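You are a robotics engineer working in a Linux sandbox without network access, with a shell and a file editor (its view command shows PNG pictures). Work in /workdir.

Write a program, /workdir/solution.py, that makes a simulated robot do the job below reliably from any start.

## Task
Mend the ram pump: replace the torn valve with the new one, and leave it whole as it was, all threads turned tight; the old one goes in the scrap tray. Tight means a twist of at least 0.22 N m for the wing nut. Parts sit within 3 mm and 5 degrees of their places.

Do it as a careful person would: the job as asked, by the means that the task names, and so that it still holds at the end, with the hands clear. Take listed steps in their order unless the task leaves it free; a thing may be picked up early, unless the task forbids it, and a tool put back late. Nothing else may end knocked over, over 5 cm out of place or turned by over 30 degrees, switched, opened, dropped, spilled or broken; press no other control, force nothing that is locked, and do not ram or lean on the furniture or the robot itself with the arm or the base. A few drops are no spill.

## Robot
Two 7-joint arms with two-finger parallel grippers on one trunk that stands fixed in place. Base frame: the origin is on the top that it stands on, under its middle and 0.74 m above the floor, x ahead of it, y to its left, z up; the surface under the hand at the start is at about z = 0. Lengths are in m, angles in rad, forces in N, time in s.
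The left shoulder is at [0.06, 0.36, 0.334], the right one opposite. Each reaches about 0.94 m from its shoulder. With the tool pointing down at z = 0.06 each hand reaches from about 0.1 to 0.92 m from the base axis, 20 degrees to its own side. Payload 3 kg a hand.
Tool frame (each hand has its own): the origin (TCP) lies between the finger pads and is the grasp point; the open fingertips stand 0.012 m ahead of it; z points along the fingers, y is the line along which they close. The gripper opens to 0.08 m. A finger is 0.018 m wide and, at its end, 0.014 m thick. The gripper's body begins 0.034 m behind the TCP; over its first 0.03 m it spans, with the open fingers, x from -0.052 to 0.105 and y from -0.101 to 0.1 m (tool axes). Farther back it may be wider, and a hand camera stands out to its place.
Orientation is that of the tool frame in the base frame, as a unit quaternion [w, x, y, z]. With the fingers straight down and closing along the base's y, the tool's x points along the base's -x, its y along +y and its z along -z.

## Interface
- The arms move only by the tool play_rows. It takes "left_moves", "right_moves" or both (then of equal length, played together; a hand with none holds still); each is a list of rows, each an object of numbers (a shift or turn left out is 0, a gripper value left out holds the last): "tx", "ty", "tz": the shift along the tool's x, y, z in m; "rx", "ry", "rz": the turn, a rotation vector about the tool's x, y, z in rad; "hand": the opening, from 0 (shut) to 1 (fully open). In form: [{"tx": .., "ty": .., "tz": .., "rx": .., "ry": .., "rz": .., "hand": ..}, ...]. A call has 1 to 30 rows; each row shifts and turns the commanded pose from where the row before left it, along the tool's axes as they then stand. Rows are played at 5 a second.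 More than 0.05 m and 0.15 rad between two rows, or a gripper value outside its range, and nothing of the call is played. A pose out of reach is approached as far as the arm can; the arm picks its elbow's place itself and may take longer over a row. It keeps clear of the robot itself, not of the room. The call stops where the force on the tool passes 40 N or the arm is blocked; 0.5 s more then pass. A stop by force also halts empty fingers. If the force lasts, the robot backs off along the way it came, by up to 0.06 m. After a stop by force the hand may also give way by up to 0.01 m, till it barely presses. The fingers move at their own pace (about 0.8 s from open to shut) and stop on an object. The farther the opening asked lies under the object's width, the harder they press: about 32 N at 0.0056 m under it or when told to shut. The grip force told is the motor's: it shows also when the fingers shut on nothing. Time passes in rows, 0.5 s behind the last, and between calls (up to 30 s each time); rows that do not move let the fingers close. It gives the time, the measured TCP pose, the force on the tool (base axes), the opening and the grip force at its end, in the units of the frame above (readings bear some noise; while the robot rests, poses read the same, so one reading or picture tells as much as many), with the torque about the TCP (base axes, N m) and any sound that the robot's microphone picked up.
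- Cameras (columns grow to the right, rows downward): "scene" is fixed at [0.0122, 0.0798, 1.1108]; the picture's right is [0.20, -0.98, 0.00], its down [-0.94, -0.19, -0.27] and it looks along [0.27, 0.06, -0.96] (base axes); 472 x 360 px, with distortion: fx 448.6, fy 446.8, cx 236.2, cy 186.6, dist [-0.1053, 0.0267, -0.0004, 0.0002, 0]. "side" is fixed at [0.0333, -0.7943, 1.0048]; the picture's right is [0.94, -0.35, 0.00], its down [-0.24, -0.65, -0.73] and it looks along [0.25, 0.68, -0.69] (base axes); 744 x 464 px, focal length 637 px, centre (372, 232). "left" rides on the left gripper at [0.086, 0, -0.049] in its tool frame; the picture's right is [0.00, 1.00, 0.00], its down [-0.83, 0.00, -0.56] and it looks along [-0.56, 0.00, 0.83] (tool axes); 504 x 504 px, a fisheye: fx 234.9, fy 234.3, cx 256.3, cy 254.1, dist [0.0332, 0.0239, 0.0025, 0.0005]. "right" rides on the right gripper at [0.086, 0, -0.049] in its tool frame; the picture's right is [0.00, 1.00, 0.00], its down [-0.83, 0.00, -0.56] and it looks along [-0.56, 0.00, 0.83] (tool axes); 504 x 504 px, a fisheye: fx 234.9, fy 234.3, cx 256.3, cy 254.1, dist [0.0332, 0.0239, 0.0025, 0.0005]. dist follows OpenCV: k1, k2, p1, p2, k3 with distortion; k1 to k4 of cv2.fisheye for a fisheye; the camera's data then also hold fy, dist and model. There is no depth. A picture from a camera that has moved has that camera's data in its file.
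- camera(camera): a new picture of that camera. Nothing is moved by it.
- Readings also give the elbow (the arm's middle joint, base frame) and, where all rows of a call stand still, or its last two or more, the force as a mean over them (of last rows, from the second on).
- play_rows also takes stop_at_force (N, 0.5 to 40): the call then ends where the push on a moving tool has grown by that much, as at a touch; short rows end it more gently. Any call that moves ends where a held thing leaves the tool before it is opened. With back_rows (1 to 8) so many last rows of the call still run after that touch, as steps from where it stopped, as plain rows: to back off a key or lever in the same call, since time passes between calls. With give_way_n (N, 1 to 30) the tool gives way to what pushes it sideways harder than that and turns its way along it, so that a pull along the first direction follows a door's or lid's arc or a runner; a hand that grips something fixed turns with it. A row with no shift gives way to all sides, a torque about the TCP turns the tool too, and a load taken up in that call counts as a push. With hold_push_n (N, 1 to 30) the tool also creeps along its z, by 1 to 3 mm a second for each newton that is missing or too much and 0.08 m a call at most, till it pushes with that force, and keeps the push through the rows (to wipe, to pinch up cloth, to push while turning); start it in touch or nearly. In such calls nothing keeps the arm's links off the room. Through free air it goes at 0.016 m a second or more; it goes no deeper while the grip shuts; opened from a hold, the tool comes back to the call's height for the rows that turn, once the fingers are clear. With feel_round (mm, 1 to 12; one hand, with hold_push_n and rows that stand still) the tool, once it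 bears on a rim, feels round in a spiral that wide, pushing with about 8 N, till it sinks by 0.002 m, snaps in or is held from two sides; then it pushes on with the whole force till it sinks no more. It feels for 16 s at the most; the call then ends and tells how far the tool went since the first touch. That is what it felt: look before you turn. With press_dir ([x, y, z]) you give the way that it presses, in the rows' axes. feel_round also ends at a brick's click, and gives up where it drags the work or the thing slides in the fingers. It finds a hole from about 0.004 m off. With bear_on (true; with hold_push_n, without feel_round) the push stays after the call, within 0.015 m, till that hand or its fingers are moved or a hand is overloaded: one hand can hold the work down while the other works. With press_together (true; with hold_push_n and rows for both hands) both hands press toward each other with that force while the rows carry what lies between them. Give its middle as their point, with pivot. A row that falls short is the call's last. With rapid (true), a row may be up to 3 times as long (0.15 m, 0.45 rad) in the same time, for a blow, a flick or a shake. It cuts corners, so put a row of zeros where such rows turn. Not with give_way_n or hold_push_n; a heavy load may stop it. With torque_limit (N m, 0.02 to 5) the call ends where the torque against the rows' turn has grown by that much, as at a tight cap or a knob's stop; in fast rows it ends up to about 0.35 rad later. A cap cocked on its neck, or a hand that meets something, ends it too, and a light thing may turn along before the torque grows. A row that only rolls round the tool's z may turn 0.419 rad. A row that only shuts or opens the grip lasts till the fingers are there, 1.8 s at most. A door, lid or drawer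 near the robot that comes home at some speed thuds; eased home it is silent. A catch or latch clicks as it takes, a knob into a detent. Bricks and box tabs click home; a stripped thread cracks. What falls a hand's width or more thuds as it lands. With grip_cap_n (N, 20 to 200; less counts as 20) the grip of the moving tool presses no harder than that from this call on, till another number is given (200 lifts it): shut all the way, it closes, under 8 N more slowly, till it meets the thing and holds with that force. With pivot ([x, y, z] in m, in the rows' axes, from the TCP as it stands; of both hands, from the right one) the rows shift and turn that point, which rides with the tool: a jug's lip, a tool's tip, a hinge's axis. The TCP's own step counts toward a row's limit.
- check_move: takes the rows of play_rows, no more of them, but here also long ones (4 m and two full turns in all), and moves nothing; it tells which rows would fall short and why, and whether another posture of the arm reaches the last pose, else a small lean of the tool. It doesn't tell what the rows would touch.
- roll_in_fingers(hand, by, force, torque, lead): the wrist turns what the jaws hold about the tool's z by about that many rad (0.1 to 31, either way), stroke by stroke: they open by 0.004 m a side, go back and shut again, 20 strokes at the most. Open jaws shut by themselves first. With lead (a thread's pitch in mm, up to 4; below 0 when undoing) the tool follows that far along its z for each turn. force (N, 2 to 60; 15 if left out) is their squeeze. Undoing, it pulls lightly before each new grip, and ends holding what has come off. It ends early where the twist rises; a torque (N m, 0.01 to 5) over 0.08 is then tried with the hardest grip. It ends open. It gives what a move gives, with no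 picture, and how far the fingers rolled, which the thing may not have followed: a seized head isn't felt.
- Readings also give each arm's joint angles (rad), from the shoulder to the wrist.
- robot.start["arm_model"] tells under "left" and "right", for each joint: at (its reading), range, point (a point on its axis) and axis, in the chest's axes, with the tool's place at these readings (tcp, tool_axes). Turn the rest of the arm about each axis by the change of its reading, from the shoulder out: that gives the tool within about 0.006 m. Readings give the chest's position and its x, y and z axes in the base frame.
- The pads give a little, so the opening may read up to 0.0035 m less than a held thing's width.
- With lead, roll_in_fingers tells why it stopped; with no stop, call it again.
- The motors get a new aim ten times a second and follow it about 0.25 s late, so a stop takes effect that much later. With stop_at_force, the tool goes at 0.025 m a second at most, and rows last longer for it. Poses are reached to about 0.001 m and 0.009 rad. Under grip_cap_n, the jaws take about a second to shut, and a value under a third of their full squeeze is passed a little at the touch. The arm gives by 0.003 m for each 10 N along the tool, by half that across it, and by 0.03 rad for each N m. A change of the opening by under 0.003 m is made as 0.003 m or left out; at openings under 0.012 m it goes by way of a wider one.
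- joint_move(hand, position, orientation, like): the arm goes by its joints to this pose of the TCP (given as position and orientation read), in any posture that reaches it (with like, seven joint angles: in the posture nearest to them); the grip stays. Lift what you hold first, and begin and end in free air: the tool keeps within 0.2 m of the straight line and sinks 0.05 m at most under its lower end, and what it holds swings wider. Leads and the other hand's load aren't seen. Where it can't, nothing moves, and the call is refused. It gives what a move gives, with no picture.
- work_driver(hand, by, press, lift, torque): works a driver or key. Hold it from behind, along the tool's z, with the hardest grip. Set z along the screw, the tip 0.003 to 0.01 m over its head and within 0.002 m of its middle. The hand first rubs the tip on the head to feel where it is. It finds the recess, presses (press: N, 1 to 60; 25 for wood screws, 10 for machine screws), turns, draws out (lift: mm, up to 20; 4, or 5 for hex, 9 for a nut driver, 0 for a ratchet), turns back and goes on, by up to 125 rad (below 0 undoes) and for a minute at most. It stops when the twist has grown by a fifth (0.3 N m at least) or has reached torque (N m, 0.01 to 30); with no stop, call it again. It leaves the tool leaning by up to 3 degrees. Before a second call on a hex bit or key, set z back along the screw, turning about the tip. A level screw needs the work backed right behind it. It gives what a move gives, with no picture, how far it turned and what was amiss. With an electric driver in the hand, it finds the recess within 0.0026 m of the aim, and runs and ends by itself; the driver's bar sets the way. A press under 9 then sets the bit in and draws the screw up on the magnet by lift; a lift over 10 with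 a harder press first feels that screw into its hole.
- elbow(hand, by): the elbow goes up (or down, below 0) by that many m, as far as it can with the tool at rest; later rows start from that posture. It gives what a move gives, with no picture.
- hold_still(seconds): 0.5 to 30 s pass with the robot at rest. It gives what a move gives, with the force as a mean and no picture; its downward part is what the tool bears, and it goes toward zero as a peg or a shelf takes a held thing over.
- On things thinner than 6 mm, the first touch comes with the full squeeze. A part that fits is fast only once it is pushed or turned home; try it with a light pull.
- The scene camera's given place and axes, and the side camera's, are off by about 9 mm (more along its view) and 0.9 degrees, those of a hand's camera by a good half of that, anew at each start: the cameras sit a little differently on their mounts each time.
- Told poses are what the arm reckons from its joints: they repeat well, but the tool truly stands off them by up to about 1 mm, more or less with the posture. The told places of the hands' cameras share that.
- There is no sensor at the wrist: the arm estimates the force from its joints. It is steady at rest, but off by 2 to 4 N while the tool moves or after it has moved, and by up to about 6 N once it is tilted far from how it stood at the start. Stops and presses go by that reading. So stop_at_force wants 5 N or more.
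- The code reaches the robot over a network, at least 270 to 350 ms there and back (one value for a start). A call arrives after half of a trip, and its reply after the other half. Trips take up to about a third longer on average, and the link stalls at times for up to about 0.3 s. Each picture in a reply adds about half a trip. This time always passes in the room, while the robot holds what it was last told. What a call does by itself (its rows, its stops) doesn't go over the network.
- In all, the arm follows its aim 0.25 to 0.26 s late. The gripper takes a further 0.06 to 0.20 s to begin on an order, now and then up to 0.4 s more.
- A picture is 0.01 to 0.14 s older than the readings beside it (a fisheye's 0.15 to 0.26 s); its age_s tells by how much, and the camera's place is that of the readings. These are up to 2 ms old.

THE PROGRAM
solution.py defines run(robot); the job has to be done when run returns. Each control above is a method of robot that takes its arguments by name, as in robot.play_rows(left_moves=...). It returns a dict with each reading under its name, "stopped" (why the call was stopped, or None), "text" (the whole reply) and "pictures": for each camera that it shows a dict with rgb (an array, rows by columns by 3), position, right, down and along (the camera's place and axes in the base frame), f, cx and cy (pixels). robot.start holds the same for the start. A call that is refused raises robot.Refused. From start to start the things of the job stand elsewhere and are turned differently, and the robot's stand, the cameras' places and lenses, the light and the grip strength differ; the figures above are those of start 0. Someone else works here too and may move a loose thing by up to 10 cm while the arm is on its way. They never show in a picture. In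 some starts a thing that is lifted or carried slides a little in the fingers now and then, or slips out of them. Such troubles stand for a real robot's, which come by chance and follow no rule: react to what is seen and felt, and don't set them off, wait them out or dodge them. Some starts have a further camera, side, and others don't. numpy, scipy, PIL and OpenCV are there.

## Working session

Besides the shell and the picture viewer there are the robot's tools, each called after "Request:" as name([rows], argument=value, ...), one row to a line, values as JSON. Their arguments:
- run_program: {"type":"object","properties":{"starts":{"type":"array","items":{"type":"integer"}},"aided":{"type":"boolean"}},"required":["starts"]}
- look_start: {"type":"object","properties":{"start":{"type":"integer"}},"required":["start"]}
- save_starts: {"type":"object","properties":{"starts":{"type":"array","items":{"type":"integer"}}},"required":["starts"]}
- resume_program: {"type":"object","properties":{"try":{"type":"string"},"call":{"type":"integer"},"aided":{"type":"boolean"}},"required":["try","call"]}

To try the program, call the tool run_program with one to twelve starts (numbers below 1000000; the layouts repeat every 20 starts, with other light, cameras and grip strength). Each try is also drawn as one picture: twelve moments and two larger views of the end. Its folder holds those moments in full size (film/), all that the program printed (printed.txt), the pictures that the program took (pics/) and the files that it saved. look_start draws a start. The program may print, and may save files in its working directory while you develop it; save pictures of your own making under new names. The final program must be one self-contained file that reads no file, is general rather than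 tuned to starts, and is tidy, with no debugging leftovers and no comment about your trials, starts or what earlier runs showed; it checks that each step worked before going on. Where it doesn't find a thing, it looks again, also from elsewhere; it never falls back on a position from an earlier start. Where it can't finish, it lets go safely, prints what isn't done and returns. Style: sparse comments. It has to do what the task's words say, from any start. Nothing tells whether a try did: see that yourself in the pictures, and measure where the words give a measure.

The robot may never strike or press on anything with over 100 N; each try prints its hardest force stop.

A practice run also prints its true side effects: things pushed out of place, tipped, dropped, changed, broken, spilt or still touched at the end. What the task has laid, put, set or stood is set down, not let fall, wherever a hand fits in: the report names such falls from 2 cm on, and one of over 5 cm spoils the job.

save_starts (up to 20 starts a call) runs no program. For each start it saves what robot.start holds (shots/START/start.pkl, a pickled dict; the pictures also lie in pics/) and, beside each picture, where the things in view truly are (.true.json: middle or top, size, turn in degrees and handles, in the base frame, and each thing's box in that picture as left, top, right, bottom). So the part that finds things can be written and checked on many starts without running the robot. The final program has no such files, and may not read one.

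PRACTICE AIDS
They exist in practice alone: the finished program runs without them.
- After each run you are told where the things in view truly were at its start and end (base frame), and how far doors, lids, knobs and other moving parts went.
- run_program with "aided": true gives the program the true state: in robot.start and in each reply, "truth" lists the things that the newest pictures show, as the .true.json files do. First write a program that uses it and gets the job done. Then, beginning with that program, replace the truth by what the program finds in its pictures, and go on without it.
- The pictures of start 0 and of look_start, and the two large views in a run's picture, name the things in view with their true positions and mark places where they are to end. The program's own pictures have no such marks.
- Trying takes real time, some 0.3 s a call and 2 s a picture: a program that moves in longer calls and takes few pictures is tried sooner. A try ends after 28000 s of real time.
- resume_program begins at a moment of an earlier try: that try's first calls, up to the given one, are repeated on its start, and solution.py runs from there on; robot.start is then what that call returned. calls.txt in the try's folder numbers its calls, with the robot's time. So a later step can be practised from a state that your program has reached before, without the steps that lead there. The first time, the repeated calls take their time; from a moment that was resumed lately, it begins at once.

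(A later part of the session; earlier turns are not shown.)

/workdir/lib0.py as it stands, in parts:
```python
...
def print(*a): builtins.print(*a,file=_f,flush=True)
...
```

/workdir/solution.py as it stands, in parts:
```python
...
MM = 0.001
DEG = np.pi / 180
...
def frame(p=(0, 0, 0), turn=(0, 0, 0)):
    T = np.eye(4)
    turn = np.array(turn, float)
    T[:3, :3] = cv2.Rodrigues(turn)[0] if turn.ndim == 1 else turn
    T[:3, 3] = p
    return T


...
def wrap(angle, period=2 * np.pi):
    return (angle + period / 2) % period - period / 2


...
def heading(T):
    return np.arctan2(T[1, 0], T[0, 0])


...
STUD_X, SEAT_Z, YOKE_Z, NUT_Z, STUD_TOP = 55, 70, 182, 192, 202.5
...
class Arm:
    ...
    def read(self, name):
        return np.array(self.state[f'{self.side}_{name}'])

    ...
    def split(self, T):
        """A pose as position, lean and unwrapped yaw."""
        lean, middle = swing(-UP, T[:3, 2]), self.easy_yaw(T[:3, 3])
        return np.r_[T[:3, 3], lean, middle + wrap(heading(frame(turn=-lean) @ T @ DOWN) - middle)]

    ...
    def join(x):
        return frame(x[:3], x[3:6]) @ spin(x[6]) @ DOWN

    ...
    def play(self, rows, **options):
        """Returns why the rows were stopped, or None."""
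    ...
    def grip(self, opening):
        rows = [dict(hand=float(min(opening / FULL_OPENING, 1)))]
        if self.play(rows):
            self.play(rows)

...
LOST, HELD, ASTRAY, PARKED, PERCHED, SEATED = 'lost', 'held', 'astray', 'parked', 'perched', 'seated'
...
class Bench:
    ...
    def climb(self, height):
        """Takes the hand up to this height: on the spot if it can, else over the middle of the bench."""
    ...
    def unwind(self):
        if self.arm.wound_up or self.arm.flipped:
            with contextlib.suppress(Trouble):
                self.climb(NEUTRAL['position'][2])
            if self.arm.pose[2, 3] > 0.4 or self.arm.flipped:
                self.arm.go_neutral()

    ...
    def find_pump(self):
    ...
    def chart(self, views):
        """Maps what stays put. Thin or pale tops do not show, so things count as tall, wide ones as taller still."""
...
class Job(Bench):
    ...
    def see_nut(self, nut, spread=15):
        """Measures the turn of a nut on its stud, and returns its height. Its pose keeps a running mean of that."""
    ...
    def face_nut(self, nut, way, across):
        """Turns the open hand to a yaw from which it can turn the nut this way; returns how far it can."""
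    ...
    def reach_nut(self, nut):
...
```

```bash
cd /workdir && sed -n 1475,1703p solution.py
```

```text
    # ---- the wing nuts

    def see_nut(self, nut, spread=15):
        """Measures the turn of a nut on its stud, and returns its height. Its pose keeps a running mean of that."""
        view = self.arm.look()
        for reach in (spread, 90):
            poses = [nut.pose @ spin(a * DEG) for a in range(-reach, reach + 1, 5)]
            T, support = search([view], NUT, poses, grid(0.5, 0, 0, 2),
                                lambda T: refine([view], NUT, T, (0.1, 0.1, 1, 0, 0, 4)), blur=1, tries=2)
            if support > SURE:
                break
        else:
            nut.lose()
            raise Trouble('a wing nut is not on its stud')
        z = nut.pose[2, 3] + LEAD * wrap(heading(T) - heading(nut.pose), np.pi)
        nut.pose = frame((*nut.home[:2, 3], z + 0.2 * (T[2, 3] - z)), heading(T) * UP)
        return T[2, 3] - nut.home[2, 3]

    def roll(self, angle, pace=0.4):
        n = int(abs(angle) / pace) + 1
        return [dict(rz=float(-angle / n))] * n

    def face_nut(self, nut, way, across):
        """Turns the open hand to a yaw from which it can turn the nut this way; returns how far it can."""
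        arm = self.arm
        easy = arm.easy_yaw(nut.home[:3, 3])
        yaw = easy - way * 65 * DEG + wrap(heading(nut.pose) + across - easy + way * 65 * DEG, np.pi)
        if abs(yaw - arm.split(arm.pose)[6]) > 8 * DEG:
            arm.must(self.roll(yaw - arm.split(arm.pose)[6]))
        arm.move(tool_at(nut.pose[:3, 3] + nut.grip.height * UP, yaw), within=0.8 * MM)
        return easy + way * 90 * DEG - yaw

    def wind(self, nut, way):
        turn = self.face_nut(nut, way, 90 * DEG)
        self.close_on(nut)
        self.turn_held(nut, turn)

    def turn_held(self, nut, turn, press=0.0):
        self.arm.must([dict(tz=float(press - LEAD * turn / 2))] + self.roll(turn))
        nut.pose = shifted(nut.pose @ spin(turn), LEAD * turn * UP)

    def is_free(self):
        z = self.arm.pose[2, 3]
        self.arm.must([dict(tz=-3 * MM)])
        return self.arm.pose[2, 3] - z > 1.6 * MM

    def wrench(self, nut, turn, torque):
        """Turns the nut by its hub, the wings bearing on the fingers. Tells whether the torque came up."""
        arm, way = self.arm, np.sign(turn)
        room = self.face_nut(nut, way, 0)
        arm.grip(0)
        if abs(arm.width - 0.016) > 3 * MM:
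            raise Trouble('the fingers missed a wing nut')
        start = arm.split(arm.pose)[6]
        stopped = arm.play(self.roll(way * min(abs(turn), abs(room)), 0.11), torque_limit=torque)
        turned = arm.split(arm.pose)[6] - start
        nut.pose = shifted(nut.pose @ spin(turned), LEAD * turned * UP)
        arm.grip(nut.grip.opening)
        self.face_nut(nut, way, 90 * DEG)
        return 'torque' in (stopped or '')

    def reach_nut(self, nut):
        arm, nut.grip = self.arm, nut.grips[0]
        arm.grip(nut.grip.opening)
        easy = arm.easy_yaw(nut.home[:3, 3])
        self.travel(tool_at(nut.home[:3, 3] + 0.06 * UP, easy + wrap(heading(nut.pose) + 90 * DEG - easy, np.pi)))
        height = self.see_nut(nut, 90)
        arm.move(tool_at(nut.pose[:3, 3] + nut.grip.height * UP, arm.split(arm.pose)[6]), step=0.015)
        return height

    def unscrew(self, nut):
        nut.state, self.tight = PERCHED, False
        if self.reach_nut(nut) < 1 * MM:
            self.wrench(nut, 90 * DEG, 2.5 * TIGHT)
            self.see_nut(nut, 45)
        for _ in range(24):
            self.face_nut(nut, 1, 90 * DEG)
            height = self.see_nut(nut)
            self.wind(nut, 1)
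            held = inv(self.arm.pose) @ nut.pose
            if height > 4.5 * MM and self.is_free():
                nut.pose = self.arm.pose @ held
                return
            self.arm.grip(nut.grip.opening)
        raise Trouble('a wing nut does not come off')

    def screw(self, nut):
        nut.pose = self.arm.pose @ nut.held
        self.turn_held(nut, -np.pi, 0.5 * MM)
        if self.is_free():
            raise Trouble('a wing nut did not take the thread')
        nut.held, nut.state = None, PERCHED
        for _ in range(24):
            self.arm.grip(nut.grip.opening)
            self.face_nut(nut, -1, 90 * DEG)
            if self.see_nut(nut) < 1 * MM:
                nut.state = SEATED
                return
            self.wind(nut, -1)
        raise Trouble('a wing nut does not run down')

    def tighten(self):
        """Turns the nuts by turns, keeping the yoke level, until each has twice over stood the torque."""
        pair, tight = sorted(self.nuts, key=lambda nut: -nut.pose[2, 3]), []
        for nut, other in (pair, pair[::-1]) * 10:
            self.unwind()
            self.reach_nut(nut)
            ahead = (nut.pose - other.pose)[2, 3] / LEAD
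            tight.append(self.wrench(nut, -max(ahead, 0) - 50 * DEG, TIGHT))
            if self.see_nut(nut, 45) > 2.7 * MM:
                nut.state = PERCHED
                raise Trouble('a wing nut has jammed')
            if tight[-4:] == [True] * 4:
                self.tight = True
                return
        raise Trouble('the wing nuts do not come tight')

    # ---- the whole of it

    def above(self, part):
        """The parts that belong above this one, from the top down."""
        return [] if part in (None, *self.nuts) else self.parts[:max(1, self.parts.index(part)):-1]

    def due(self):
        """The part to be dealt with next and what to do with it; whatever belongs above it is parked first."""
        part = next((part for part in self.parts[1:] if part.state != SEATED), None) if self.scrapped else self.torn
        for other in self.above(part):
            if other.state != PARKED:
                return other, self.park
        return part, self.discard if part is self.torn else self.fit

    def retrieve(self, part):
        """Finds a lost part. One that stands well to hand may stay where it is."""
        self.hunt(part)
        if part is self.yoke and self.dome.on_pump and not part.on_pump and not self.seen_on_pump(self.dome):
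            self.dome.lose()
        if part.state == ASTRAY and tilt(part.pose) < 3 * DEG and self.off_pump(part.pose[:3, 3]) > 0:
            part.state = PARKED if self.good_hold(part, part.pose, 3) else ASTRAY

    def advance(self):
        """Takes the next step; tells whether the job is done."""
        part, deliver = self.due()
        lost = [other for other in self.parts if other.state == LOST]
        if not self.stocked:
            self.take_stock()
        elif self.load:
            (deliver if self.load is part else self.park)(self.load)
        elif lost:
            self.retrieve(lost[0])
        elif part:
            self.unwind()
            (self.take_off if part.on_pump else self.pick_up)(part)
        elif not self.tight:
            self.tighten()
        else:
            views = self.circle(self.pump[:3, 3], 0.27)
            self.seen_in_place(self.dome, views)
            self.seen_in_place(self.yoke, views)
            self.climb(0.36)
            return True
        return False

    def recover(self):
        """After a mishap: keeps a part that is still in the hand, else backs away to look at things anew."""
        arm, part = self.arm, self.load or self.due()[0]
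        if part is not None:
            part.mishaps += 1
            if part.state == HELD and self.holding(part):
                if not arm.touch(shifted(arm.pose, 0.03 * UP), 15):
                    self.unwind()
                    return self.check_hold(part)
                for other in self.above(part):  # one of them may still hold it down
                    other.lose(other.last_place if other.pose is None else other.pose[:3, 3])
            if part.state != LOST:
                place = np.r_[(arm.pose if part.state == HELD else part.pose)[:2, 3], self.table]
                part.lose(place if part.state in (ASTRAY, PARKED) or self.off_pump(place) > 0 else None)
        arm.grip(max(arm.width, part.grip.opening if part and part.grip else 0.056))
        with contextlib.suppress(Trouble):
            arm.back_off(0.04)

    def mend(self):
        step, mishaps = self.advance, 0
        for _ in range(160):
            try:
                if step():
                    return
                step = self.advance
            except Trouble as trouble:
                print('Trying again:', trouble)
                step, mishaps = self.recover, mishaps + (6 if isinstance(trouble, Knock) else 1)
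                if mishaps > 40:
                    break
        raise Stuck('too much keeps going wrong')

    def undone(self):
        if not self.stocked:
            return ['the work was not begun']
        return ([f'the {part.name} is not in its place' for part in self.parts[1:] if part.state != SEATED]
                + ['the torn valve is not in the scrap tray'] * (not self.scrapped)
                + ['the wing nuts are not tightened'] * (not self.tight))

    def withdraw(self):
        """Puts down what is in the hand, on the spot if it cannot be parked, and takes the hand clear."""
        arm = self.arm
        for _ in range(3):
            with contextlib.suppress(Trouble):
                self.recover()
                if self.load:
                    self.park(self.load)
            if not self.load:
                break
        with contextlib.suppress(Trouble):
            if self.load:
                arm.touch(shifted(arm.pose, (self.table - arm.pose[2, 3]) * UP))
                self.let_go(self.load, ASTRAY)
                arm.back_off(0.05)
            self.climb(0.36)


def run(robot):
    job = Job(robot)
    try:
        job.mend()
        print('The pump is mended.')
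    except Stuck as reason:
        print('Giving up:', reason)
        for item in job.undone():
            print('Not done:', item)
        job.withdraw()
```

```bash
cd /workdir && ls runs | tail -20; ls; ls runs/084_start447; tail -40 runs/084_start447/calls.txt | cut -c1-260; cat runs/084_start447/printed.txt | tail -20
```

```text
079_start434
079_start435
080_start426
081_start426
082_start426
083_start426
084_start436
084_start437
084_start438
084_start439
084_start440
084_start441
084_start442
084_start443
084_start444
084_start445
084_start446
084_start447
085_start447
086_start437
ba.py
build.sh
cal15.pkl
calib.pkl
calib2.pkl
cfg.json
crop.py
dev.py
e1.py
e70.py
e71.py
e72.py
ed.py
exp_dome.py
final_v10.py
final_v6.py
final_v7.py
final_v8.py
final_v9.py
lib0.py
m0.png
m1.png
mc.pkl
mc.py
mont.py
o0.txt
o1.txt
old
pics
probe.py
runs
shots
shp.py
sm.py
solution.py
src
start0
t1.py
t10.py
t11.py
t12.py
t13.py
t14.py
t15.py
t16.py
t17.py
t18.py
t19.py
t2.py
t20.py
t21.py
t22.py
t23.py
t24.py
t25.py
t26.py
t27.py
t28.py
t29.py
t3.py
t30.py
t31.py
t32.py
t33.py
t4.py
t40.py
t41.py
t42.py
t43.py
t44.py
t45.py
t46.py
t47.py
t48.py
t49.py
t5.py
t50.py
t51.py
t52.py
t53.py
t54.py
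t55.py
t56.py
t57.py
t6.py
t60.py
t61.py
t62.py
t63.py
t64.py
t65.py
t66.py
t67.py
t7.py
t8.py
t9.py
tab.py
then.py
then2.py
then3.py
then_old.py
tl.py
v0.py
v347.png
vis.py
calls.txt
film
film.png
pics
printed.txt
solution.py
929 1312.3 s play_rows
930 1313.2 s play_rows
931 1313.5 s camera
932 1314.7 s play_rows
933 1315.1 s check_move
934 1316.1 s play_rows
935 1319.1 s play_rows
936 1320.1 s play_rows
937 1320.3 s camera
938 1322.0 s play_rows
939 1323.6 s play_rows
940 1324.6 s play_rows
941 1325.5 s play_rows
942 1326.9 s play_rows
943 1329.2 s play_rows
944 1330.5 s play_rows
945 1332.1 s play_rows
946 1333.1 s play_rows
947 1334.1 s play_rows
948 1335.1 s play_rows
949 1335.3 s camera
950 1335.9 s check_move
951 1336.9 s play_rows
952 1340.7 s play_rows
953 1341.7 s play_rows
954 1342.0 s camera
955 1342.4 s check_move
956 1345.2 s play_rows
957 1346.2 s play_rows
958 1346.5 s camera
959 1346.9 s check_move
960 1349.9 s play_rows
961 1350.8 s play_rows
962 1351.1 s camera
963 1351.6 s check_move
964 1354.6 s play_rows
965 1355.5 s play_rows
966 1355.8 s camera
967 1356.9 s check_move
968 1358.3 s play_rows
The pump is mended.
```

```bash
cd /workdir && tail -n +1704 runs/085_start447/solution.py; echo ------; cat runs/085_start447/printed.txt; echo -----; cat probe.py | head -80; grep -n "^TIGHT\|^LEAD" solution.py; sed -n 770,860p solution.py
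```

```text
def run(robot):
    j = Job(robot); arm = j.arm; views = j.find_pump()
    places = [(0, SEAT_Z), (0, SEAT_Z), (0, SEAT_Z), (0, YOKE_Z), (STUD_X, NUT_Z), (-STUD_X, NUT_Z)]
    for part, (x, z) in zip(j.parts, places):
        part.home = j.pump @ frame((x * MM, 0, z * MM)); part.pose, part.state = part.home, SEATED
    j.chart(views)
    for nut in j.nuts:
        j.unwind(); j.reach_nut(nut); j.face_nut(nut, -1, 90 * DEG); j.see_nut(nut); before = heading(nut.pose)
        j.face_nut(nut, -1, 0); arm.grip(0); m0 = arm.read('moment')[2]; got = 0
        for k in range(60):
            arm.play([dict(rz=0.02), {}]); got = arm.read('moment')[2] - m0
            if abs(got) > 0.3: break
        arm.grip(nut.grip.opening); j.face_nut(nut, -1, 90 * DEG); j.see_nut(nut, 45)
        print('held torque %.2f N m after %d steps; nut turned %.1f deg' % (got, k + 1, wrap(heading(nut.pose) - before, np.pi) / DEG))
    j.climb(0.36)
------
held torque -0.33 N m after 6 steps; nut turned -0.5 deg
held torque 0.37 N m after 30 steps; nut turned -0.8 deg
-----
def run(robot):
    r = robot.start
    print(r['right_position'], r['right_force'], r['right_moment'], r['right_width'], r['right_grip_force'], [l for l in r.get('text','').split('\n') if 'stop' in l or 'went' in l])
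1109:LEAD = 1.25 * MM / (2 * np.pi)
1110:TIGHT = 0.6
    return Part(name, VALVE, tint, (6, 24), [(19.5, 15.2, 36), (2, 36, 54)], lead=25, topple=55,
                rests=[(120, 0), (180, 0)], soft=soft)


# ---------------------------------------------------------------- finding things and getting about

SURVEY = (((0.32, -0.22, 0.42), 0), ((0.28, 0.08, 0.42), 0), ((0.40, 0.12, 0.42), 170), ((0.42, -0.20, 0.42), 170))
SURVEY_SHIFTS = ((0, 0, 0), (0.08, 0.05, 0.02), (0.03, -0.08, -0.03))
PUMP_VIEWS = ((0.38, 75, 0.08), (0.27, 75, 0.04), (0.27, -15, 0.02), (0.27, -105, 0.06), (0.38, -105, 0.08))
REST, MIDDLE = (0.36, 0.60, 0.50), (0.26, -0.04)
BENCH_BEHIND_PUMP, TALL = 0.43, 0.285
TRUNK_FRONT, TRUNK = 0.07, 0.14  # higher up, the arm itself keeps clear of the trunk
MARGINS = np.array([24, 18, 12, 6, 3]) * MM


class Bench:
    def __init__(self, robot):
        self.arm, self.idle = Arm(robot, 'right'), Arm(robot, 'left')
        self.nuts = [wing_nut(), wing_nut()]
        self.yoke = Part('yoke', YOKE, 'grey', (8, 40), [(13.5, 30, 50)], [(x, 0, 0) for x in (-56, -30, 30, 56)],
                         lead=21, across=0)
        self.dome = Part('air dome', DOME, 'red', (30, 50), [(92.5, 57.6, 80), (89, 57.6, 80)],
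                         [(0, 0, -25), (0, 0, -55)], lead=6, rests=[(94, 0)], topple=20)
        self.torn, self.fresh = valve('torn valve', 'grey', False), valve('new valve', 'red', True)
        self.tray = Part('scrap tray', TRAY, 'grey', (20, 60), across=0)
        self.parts = [self.torn, self.fresh, self.dome, self.yoke, *self.nuts]
        self.pump = self.fixed = self.first_views = None
        self.table, self.leaflet, self.stocked = 0.0, np.zeros(CELLS.shape[:2]), False
        self.too_near = (apart(CELLS, self.arm.shoulder) < 0.3) | (apart(CELLS, self.idle.shoulder) < 0.25)
        self.chance = np.random.default_rng(0)

    @property
    def load(self):
        return next((part for part in self.parts if part.state == HELD), None)

    @property
    def back(self):
        return self.pump[0, 3] + BENCH_BEHIND_PUMP

    def known(self, but=None):
        return [part for part in self.parts if part is not but and part.state not in (LOST, HELD)]

    def screens(self, but=None):
        return [(CASTING, self.pump)] + [(part.shape, part.pose) for part in self.known(but)]

    def off_pump(self, P):
        """The distance from the pump's base plate."""
        return norm(np.maximum(abs(apply(inv(self.pump), P)[..., :2]) - PLATE.max(0)[:2] * MM, 0), axis=-1)

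    def climb(self, height):
        """Takes the hand up to this height: on the spot if it can, else over the middle of the bench."""
        arm = self.arm
        above = shifted(arm.pose, max(height - arm.pose[2, 3], 0) * UP)
        if arm.reaches(above) or self.fixed is None:
            arm.move(above)
        else:
            self.travel(frame((*MIDDLE, height), above[:3, :3]))

    def unwind(self):
        if self.arm.wound_up or self.arm.flipped:
            with contextlib.suppress(Trouble):
                self.climb(NEUTRAL['position'][2])
            if self.arm.pose[2, 3] > 0.4 or self.arm.flipped:
                self.arm.go_neutral()

    def survey(self, shift):
        self.unwind()
        self.climb(0.36)
        views = []
        for p, yaw in SURVEY:
            self.arm.move(tool_at(np.add(p, shift), yaw * DEG))
            views.append(self.arm.look())
        return views

    def circle(self, p, height, twist=0):
        """Views of a place from four sides, from this height or as near as there is room."""
        arm, room, views = self.arm, self.room(), []
        self.unwind()
        p = p + (p - arm.shoulder) * max(0.31 / apart(p, arm.shoulder) - 1, 0)
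        p[0] = np.clip(p[0], 0.18, self.back - 0.14)
        side = 1 if arm.split(arm.pose)[6] > arm.easy_yaw(arm.pose[:3, 3]) else -1
        for turn in (120, 40, -40, -120):
            T = tool_at((*p[:2], height), arm.easy_yaw(p) + (side * turn + twist) * DEG)
            T[2, 3] = max(height, self.headroom(T, room))
            poses = self.route(T, room)
            if poses:
                self.follow(poses)
                views.append(arm.look())
        return views

    def find_pump(self):
```

```bash
cd /workdir && cp final_v10.py solution.py && cat >> solution.py <<'EOF'


def run(robot):
    j = Job(robot); arm = j.arm; views = j.find_pump()
    places = [(0, SEAT_Z), (0, SEAT_Z), (0, SEAT_Z), (0, YOKE_Z), (STUD_X, NUT_Z), (-STUD_X, NUT_Z)]
    for part, (x, z) in zip(j.parts, places):
        part.home = j.pump @ frame((x * MM, 0, z * MM)); part.pose, part.state = part.home, SEATED
    j.chart(views)
    for i, nut in enumerate(j.nuts):
        j.unwind(); j.reach_nut(nut); j.face_nut(nut, -1, 90 * DEG); j.see_nut(nut)
        for limit in (0.45, 0.9):
            before = heading(nut.pose)
            j.face_nut(nut, -1, 0); arm.grip(0); y0 = arm.split(arm.pose)[6]; curve = []
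            for k in range(70):
                arm.play([dict(rz=0.02), {}, {}])
                curve.append(((arm.split(arm.pose)[6] - y0) / DEG, arm.read('moment')[2]))
                if k >= 5 and curve[-1][1] - np.median([m for _, m in curve[:6]]) > limit: break
            arm.grip(nut.grip.opening); arm.play([{}, {}, {}]); after = arm.read('moment')[2]
            j.face_nut(nut, -1, 90 * DEG); j.see_nut(nut, 45)
            print('nut', i, 'limit', limit, 'moment after opening %.2f' % after, 'nut turned %.1f deg' % (wrap(heading(nut.pose) - before, np.pi) / DEG))
            print('  ', ' '.join('%.1f:%.2f' % c for c in curve))
    j.climb(0.36)
EOF
```

```text
(no output)
```

Request:
resume_program(try="084_start447", call=968)

```text
start 447: the program ran to its end; ended at 1712 s after 259 calls; force stops 0; side effects: none; picture: runs/087_start447/film.png
truly, at the start (base frame, m): new valve middle [0.2, -0.044, 0.011], turned 165.0 degrees; air dome middle [0.27, 0.22, 0.132], turned -90.0 degrees; yoke bar middle [0.27, 0.22, 0.187], turned -90.0 degrees; wing nut middle [0.27, 0.275, 0.202], turned -90.0 degrees; wing nut middle [0.27, 0.165, 0.202], turned -90.0 degrees; ram scrap top [0.354, -0.147, 0.004], turned -68.0 degrees; leaflet middle [0.49, 0.451, 0.133], turned -104.0 degrees
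truly, at the end (base frame, m): air dome middle [0.27, 0.22, 0.132], turned -91.0 degrees; yoke bar middle [0.271, 0.221, 0.187], turned -90.0 degrees; wing nut middle [0.27, 0.275, 0.202], turned -96.0 degrees; wing nut middle [0.27, 0.165, 0.202], turned -141.0 degrees; torn valve middle [0.354, -0.147, 0.015], turned -100.0 degrees; ram scrap top [0.354, -0.147, 0.004], turned -68.0 degrees; leaflet middle [0.49, 0.451, 0.133], turned -104.0 degrees; tin oiler middle [0.4, 0.02, 0.088], turned -86.0 degrees
nut 0 limit 0.45 moment after opening 0.00 nut turned -0.7 deg
   -0.8:0.05 -2.1:0.01 -3.3:-0.11 -4.4:-0.05 -5.6:0.00 -6.8:-0.07 -7.7:0.00 -9.1:-0.02 -10.4:-0.01 -11.4:-0.08 -12.5:-0.12 -13.6:-0.14 -14.9:-0.03 -16.1:-0.16 -17.1:-0.20 -18.5:-0.05 -19.7:0.03 -20.6:0.19 -21.6:0.10 -22.8:0.08 -23.7:0.29 -25.0:0.25 -26.0:0.19 -27.2:0.08 -28.4:0.15 -29.5:0.04 -30.8:0.12 -32.0:0.10 -32.7:0.02 -33.6:0.29 -34.8:0.44
nut 0 limit 0.9 moment after opening 0.01 nut turned -21.1 deg
   -1.1:0.22 -2.1:0.13 -3.3:0.07 -4.7:0.02 -5.7:-0.02 -6.8:-0.01 -8.1:0.01 -9.2:0.06 -10.3:-0.06 -11.7:-0.06 -12.8:-0.16 -14.0:-0.13 -14.9:0.01 -16.2:-0.06 -17.4:-0.06 -18.6:0.05 -19.9:-0.03 -20.8:0.00 -21.7:-0.06 -22.9:0.17 -24.1:0.16 -24.9:0.36 -26.1:0.23 -27.4:0.25 -28.7:0.17 -29.9:0.19 -30.5:0.22 -31.8:0.27 -32.9:0.28 -33.8:0.35 -35.0:0.60 -35.9:0.65 -37.0:0.65 -38.1:0.66 -39.0:0.73 -40.2:0.71 -41.4:0.66 -42.2:0.72 -43.6:0.62 -44.7:0.70 -46.1:0.74 -46.7:0.75 -48.1:0.91 -49.3:0.93 -50.4:0.86 -51.7:0.75 -52.8:0.75 -53.9:0.67 -54.8:0.65 -55.9:0.70 -57.2:0.88 -58.2:0.85 -59.3:0.84 -60.5:0.95
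nut 1 limit 0.45 moment after opening -0.16 nut turned -1.2 deg
   -1.0:0.12 -2.2:0.06 -3.4:0.12 -4.4:-0.03 -5.5:0.03 -7.0:0.14 -7.9:0.01 -9.1:-0.03 -10.1:-0.12 -11.6:-0.04 -12.6:-0.19 -13.8:-0.14 -14.8:-0.20 -16.1:-0.11 -17.2:-0.08 -18.4:-0.10 -19.6:-0.07 -20.5:0.06 -21.6:-0.05 -22.7:-0.01 -23.9:0.11 -24.9:0.20 -26.0:0.17 -27.3:0.11 -28.5:0.06 -29.5:0.04 -30.6:0.16 -31.8:0.22 -32.9:0.39 -33.7:0.43 -34.8:0.56
nut 1 limit 0.9 moment after opening -0.06 nut turned -13.2 deg
   -0.9:0.04 -2.1:-0.01 -3.3:0.25 -4.4:0.10 -5.7:-0.01 -6.6:-0.08 -7.9:0.09 -8.9:0.08 -10.3:-0.06 -11.4:-0.10 -12.5:-0.04 -13.6:-0.16 -15.1:-0.17 -16.2:-0.06 -17.4:-0.04 -18.7:0.04 -19.6:0.03 -20.5:-0.03 -21.5:-0.04 -22.7:0.10 -23.6:0.20 -25.0:0.09 -26.0:0.17 -27.3:0.21 -28.5:0.05 -29.6:0.25 -30.7:0.21 -31.9:0.22 -32.7:0.31 -33.8:0.42 -34.7:0.43 -35.7:0.46 -37.0:0.64 -37.9:0.81 -38.8:0.88 -40.0:0.78 -41.2:0.72 -42.3:0.71 -43.3:0.70 -44.7:0.59 -45.8:0.72 -46.8:0.64 -47.9:0.90 -49.3:0.85 -50.2:0.95
```

```bash
cd /workdir && cp final_v10.py solution.py && cmp solution.py final_v10.py && echo restored
n=0; for d in runs/073_start* runs/079_start* runs/084_start*; do n=$((n+1)); cmp -s $d/solution.py solution.py || echo "DIFFERENT $d"; done; echo "tries: $n"
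echo "mended: $(grep -l 'The pump is mended' runs/073_start*/printed.txt runs/079_start*/printed.txt runs/084_start*/printed.txt | wc -l)"
for d in runs/073_start* runs/079_start* runs/084_start*; do if grep -q "Trying again" $d/printed.txt; then echo "== $d"; grep "Trying again" $d/printed.txt | cut -c1-150 | sort | uniq -c; fi; done
```

```text
restored
tries: 36
mended: 36
== runs/073_start412
      1 Trying again: a move was stopped: stopped in row 7 (right hand): the held thing left the tool; the commanded pose is now the measured one
== runs/073_start413
      1 Trying again: a move was stopped: stopped in row 12 (right hand): the held thing left the tool; the commanded pose is now the measured one
      1 Trying again: a move was stopped: stopped in row 7 (right hand): the held thing left the tool; the commanded pose is now the measured one
== runs/073_start418
      1 Trying again: a move was stopped: stopped in row 16 (right hand): the held thing left the tool; the commanded pose is now the measured one
      1 Trying again: a move was stopped: stopped in row 5 (right hand): the held thing left the tool; the commanded pose is now the measured one
      1 Trying again: a move was stopped: stopped in row 6 (right hand): the held thing left the tool; the commanded pose is now the measured one
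      1 Trying again: a move was stopped: stopped in row 9 (right hand): the held thing left the tool; the commanded pose is now the measured one
      1 Trying again: the wing nut is not where it should be
== runs/073_start419
      1 Trying again: a move was stopped: stopped in row 18 (right hand): the held thing left the tool; the commanded pose is now the measured one
      1 Trying again: a move was stopped: stopped in row 8 (right hand): the held thing left the tool; the commanded pose is now the measured one
== runs/073_start420
      1 Trying again: the new valve is not where it should be
== runs/073_start423
      1 Trying again: the new valve is not where it should be
== runs/079_start424
      1 Trying again: a move was stopped: stopped in row 21 (right hand): the held thing left the tool; the commanded pose is now the measured one
      1 Trying again: a move was stopped: stopped in row 5 (right hand): the held thing left the tool; the commanded pose is now the measured one
      1 Trying again: a move was stopped: stopped in row 6 (right hand): the held thing left the tool; the commanded pose is now the measured one
== runs/079_start426
      1 Trying again: the new valve is not where it should be
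== runs/079_start427
      1 Trying again: a move was stopped: stopped in row 15 (right hand): the held thing left the tool; the commanded pose is now the measured one
      1 Trying again: a move was stopped: stopped in row 6 (right hand): the held thing left the tool; the commanded pose is now the measured one
== runs/079_start428
      1 Trying again: the fingers missed the wing nut
== runs/079_start429
      1 Trying again: a pose was not reached
      1 Trying again: the air dome is not where it should be
      1 Trying again: the arm fell short of its way
== runs/079_start431
      1 Trying again: the wing nut is not where it should be
== runs/079_start432
      1 Trying again: a move was stopped: stopped in row 5 (right hand): the held thing left the tool; the commanded pose is now the measured one
      1 Trying again: a move was stopped: stopped in row 6 (right hand): the held thing left the tool; the commanded pose is now the measured one
== runs/079_start433
      1 Trying again: the fingers missed the wing nut
      1 Trying again: the wing nut is not where it should be
== runs/079_start435
      1 Trying again: a move was stopped: stopped in row 1 (right hand): the held thing left the tool; the commanded pose is now the measured one
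      2 Trying again: a move was stopped: stopped in row 5 (right hand): the held thing left the tool; the commanded pose is now the measured one
== runs/084_start436
      1 Trying again: a move was stopped: stopped in row 15 (right hand): the held thing left the tool; the commanded pose is now the measured one
      1 Trying again: the yoke is not where it should be
== runs/084_start438
      1 Trying again: the wing nut is not where it should be
== runs/084_start439
      1 Trying again: a move was stopped: stopped in row 10 (right hand): the held thing left the tool; the commanded pose is now the measured one
      1 Trying again: a move was stopped: stopped in row 8 (right hand): the held thing left the tool; the commanded pose is now the measured one
== runs/084_start440
      1 Trying again: a move was stopped: stopped in row 30 (right hand): the held thing left the tool; the commanded pose is now the measured one
```

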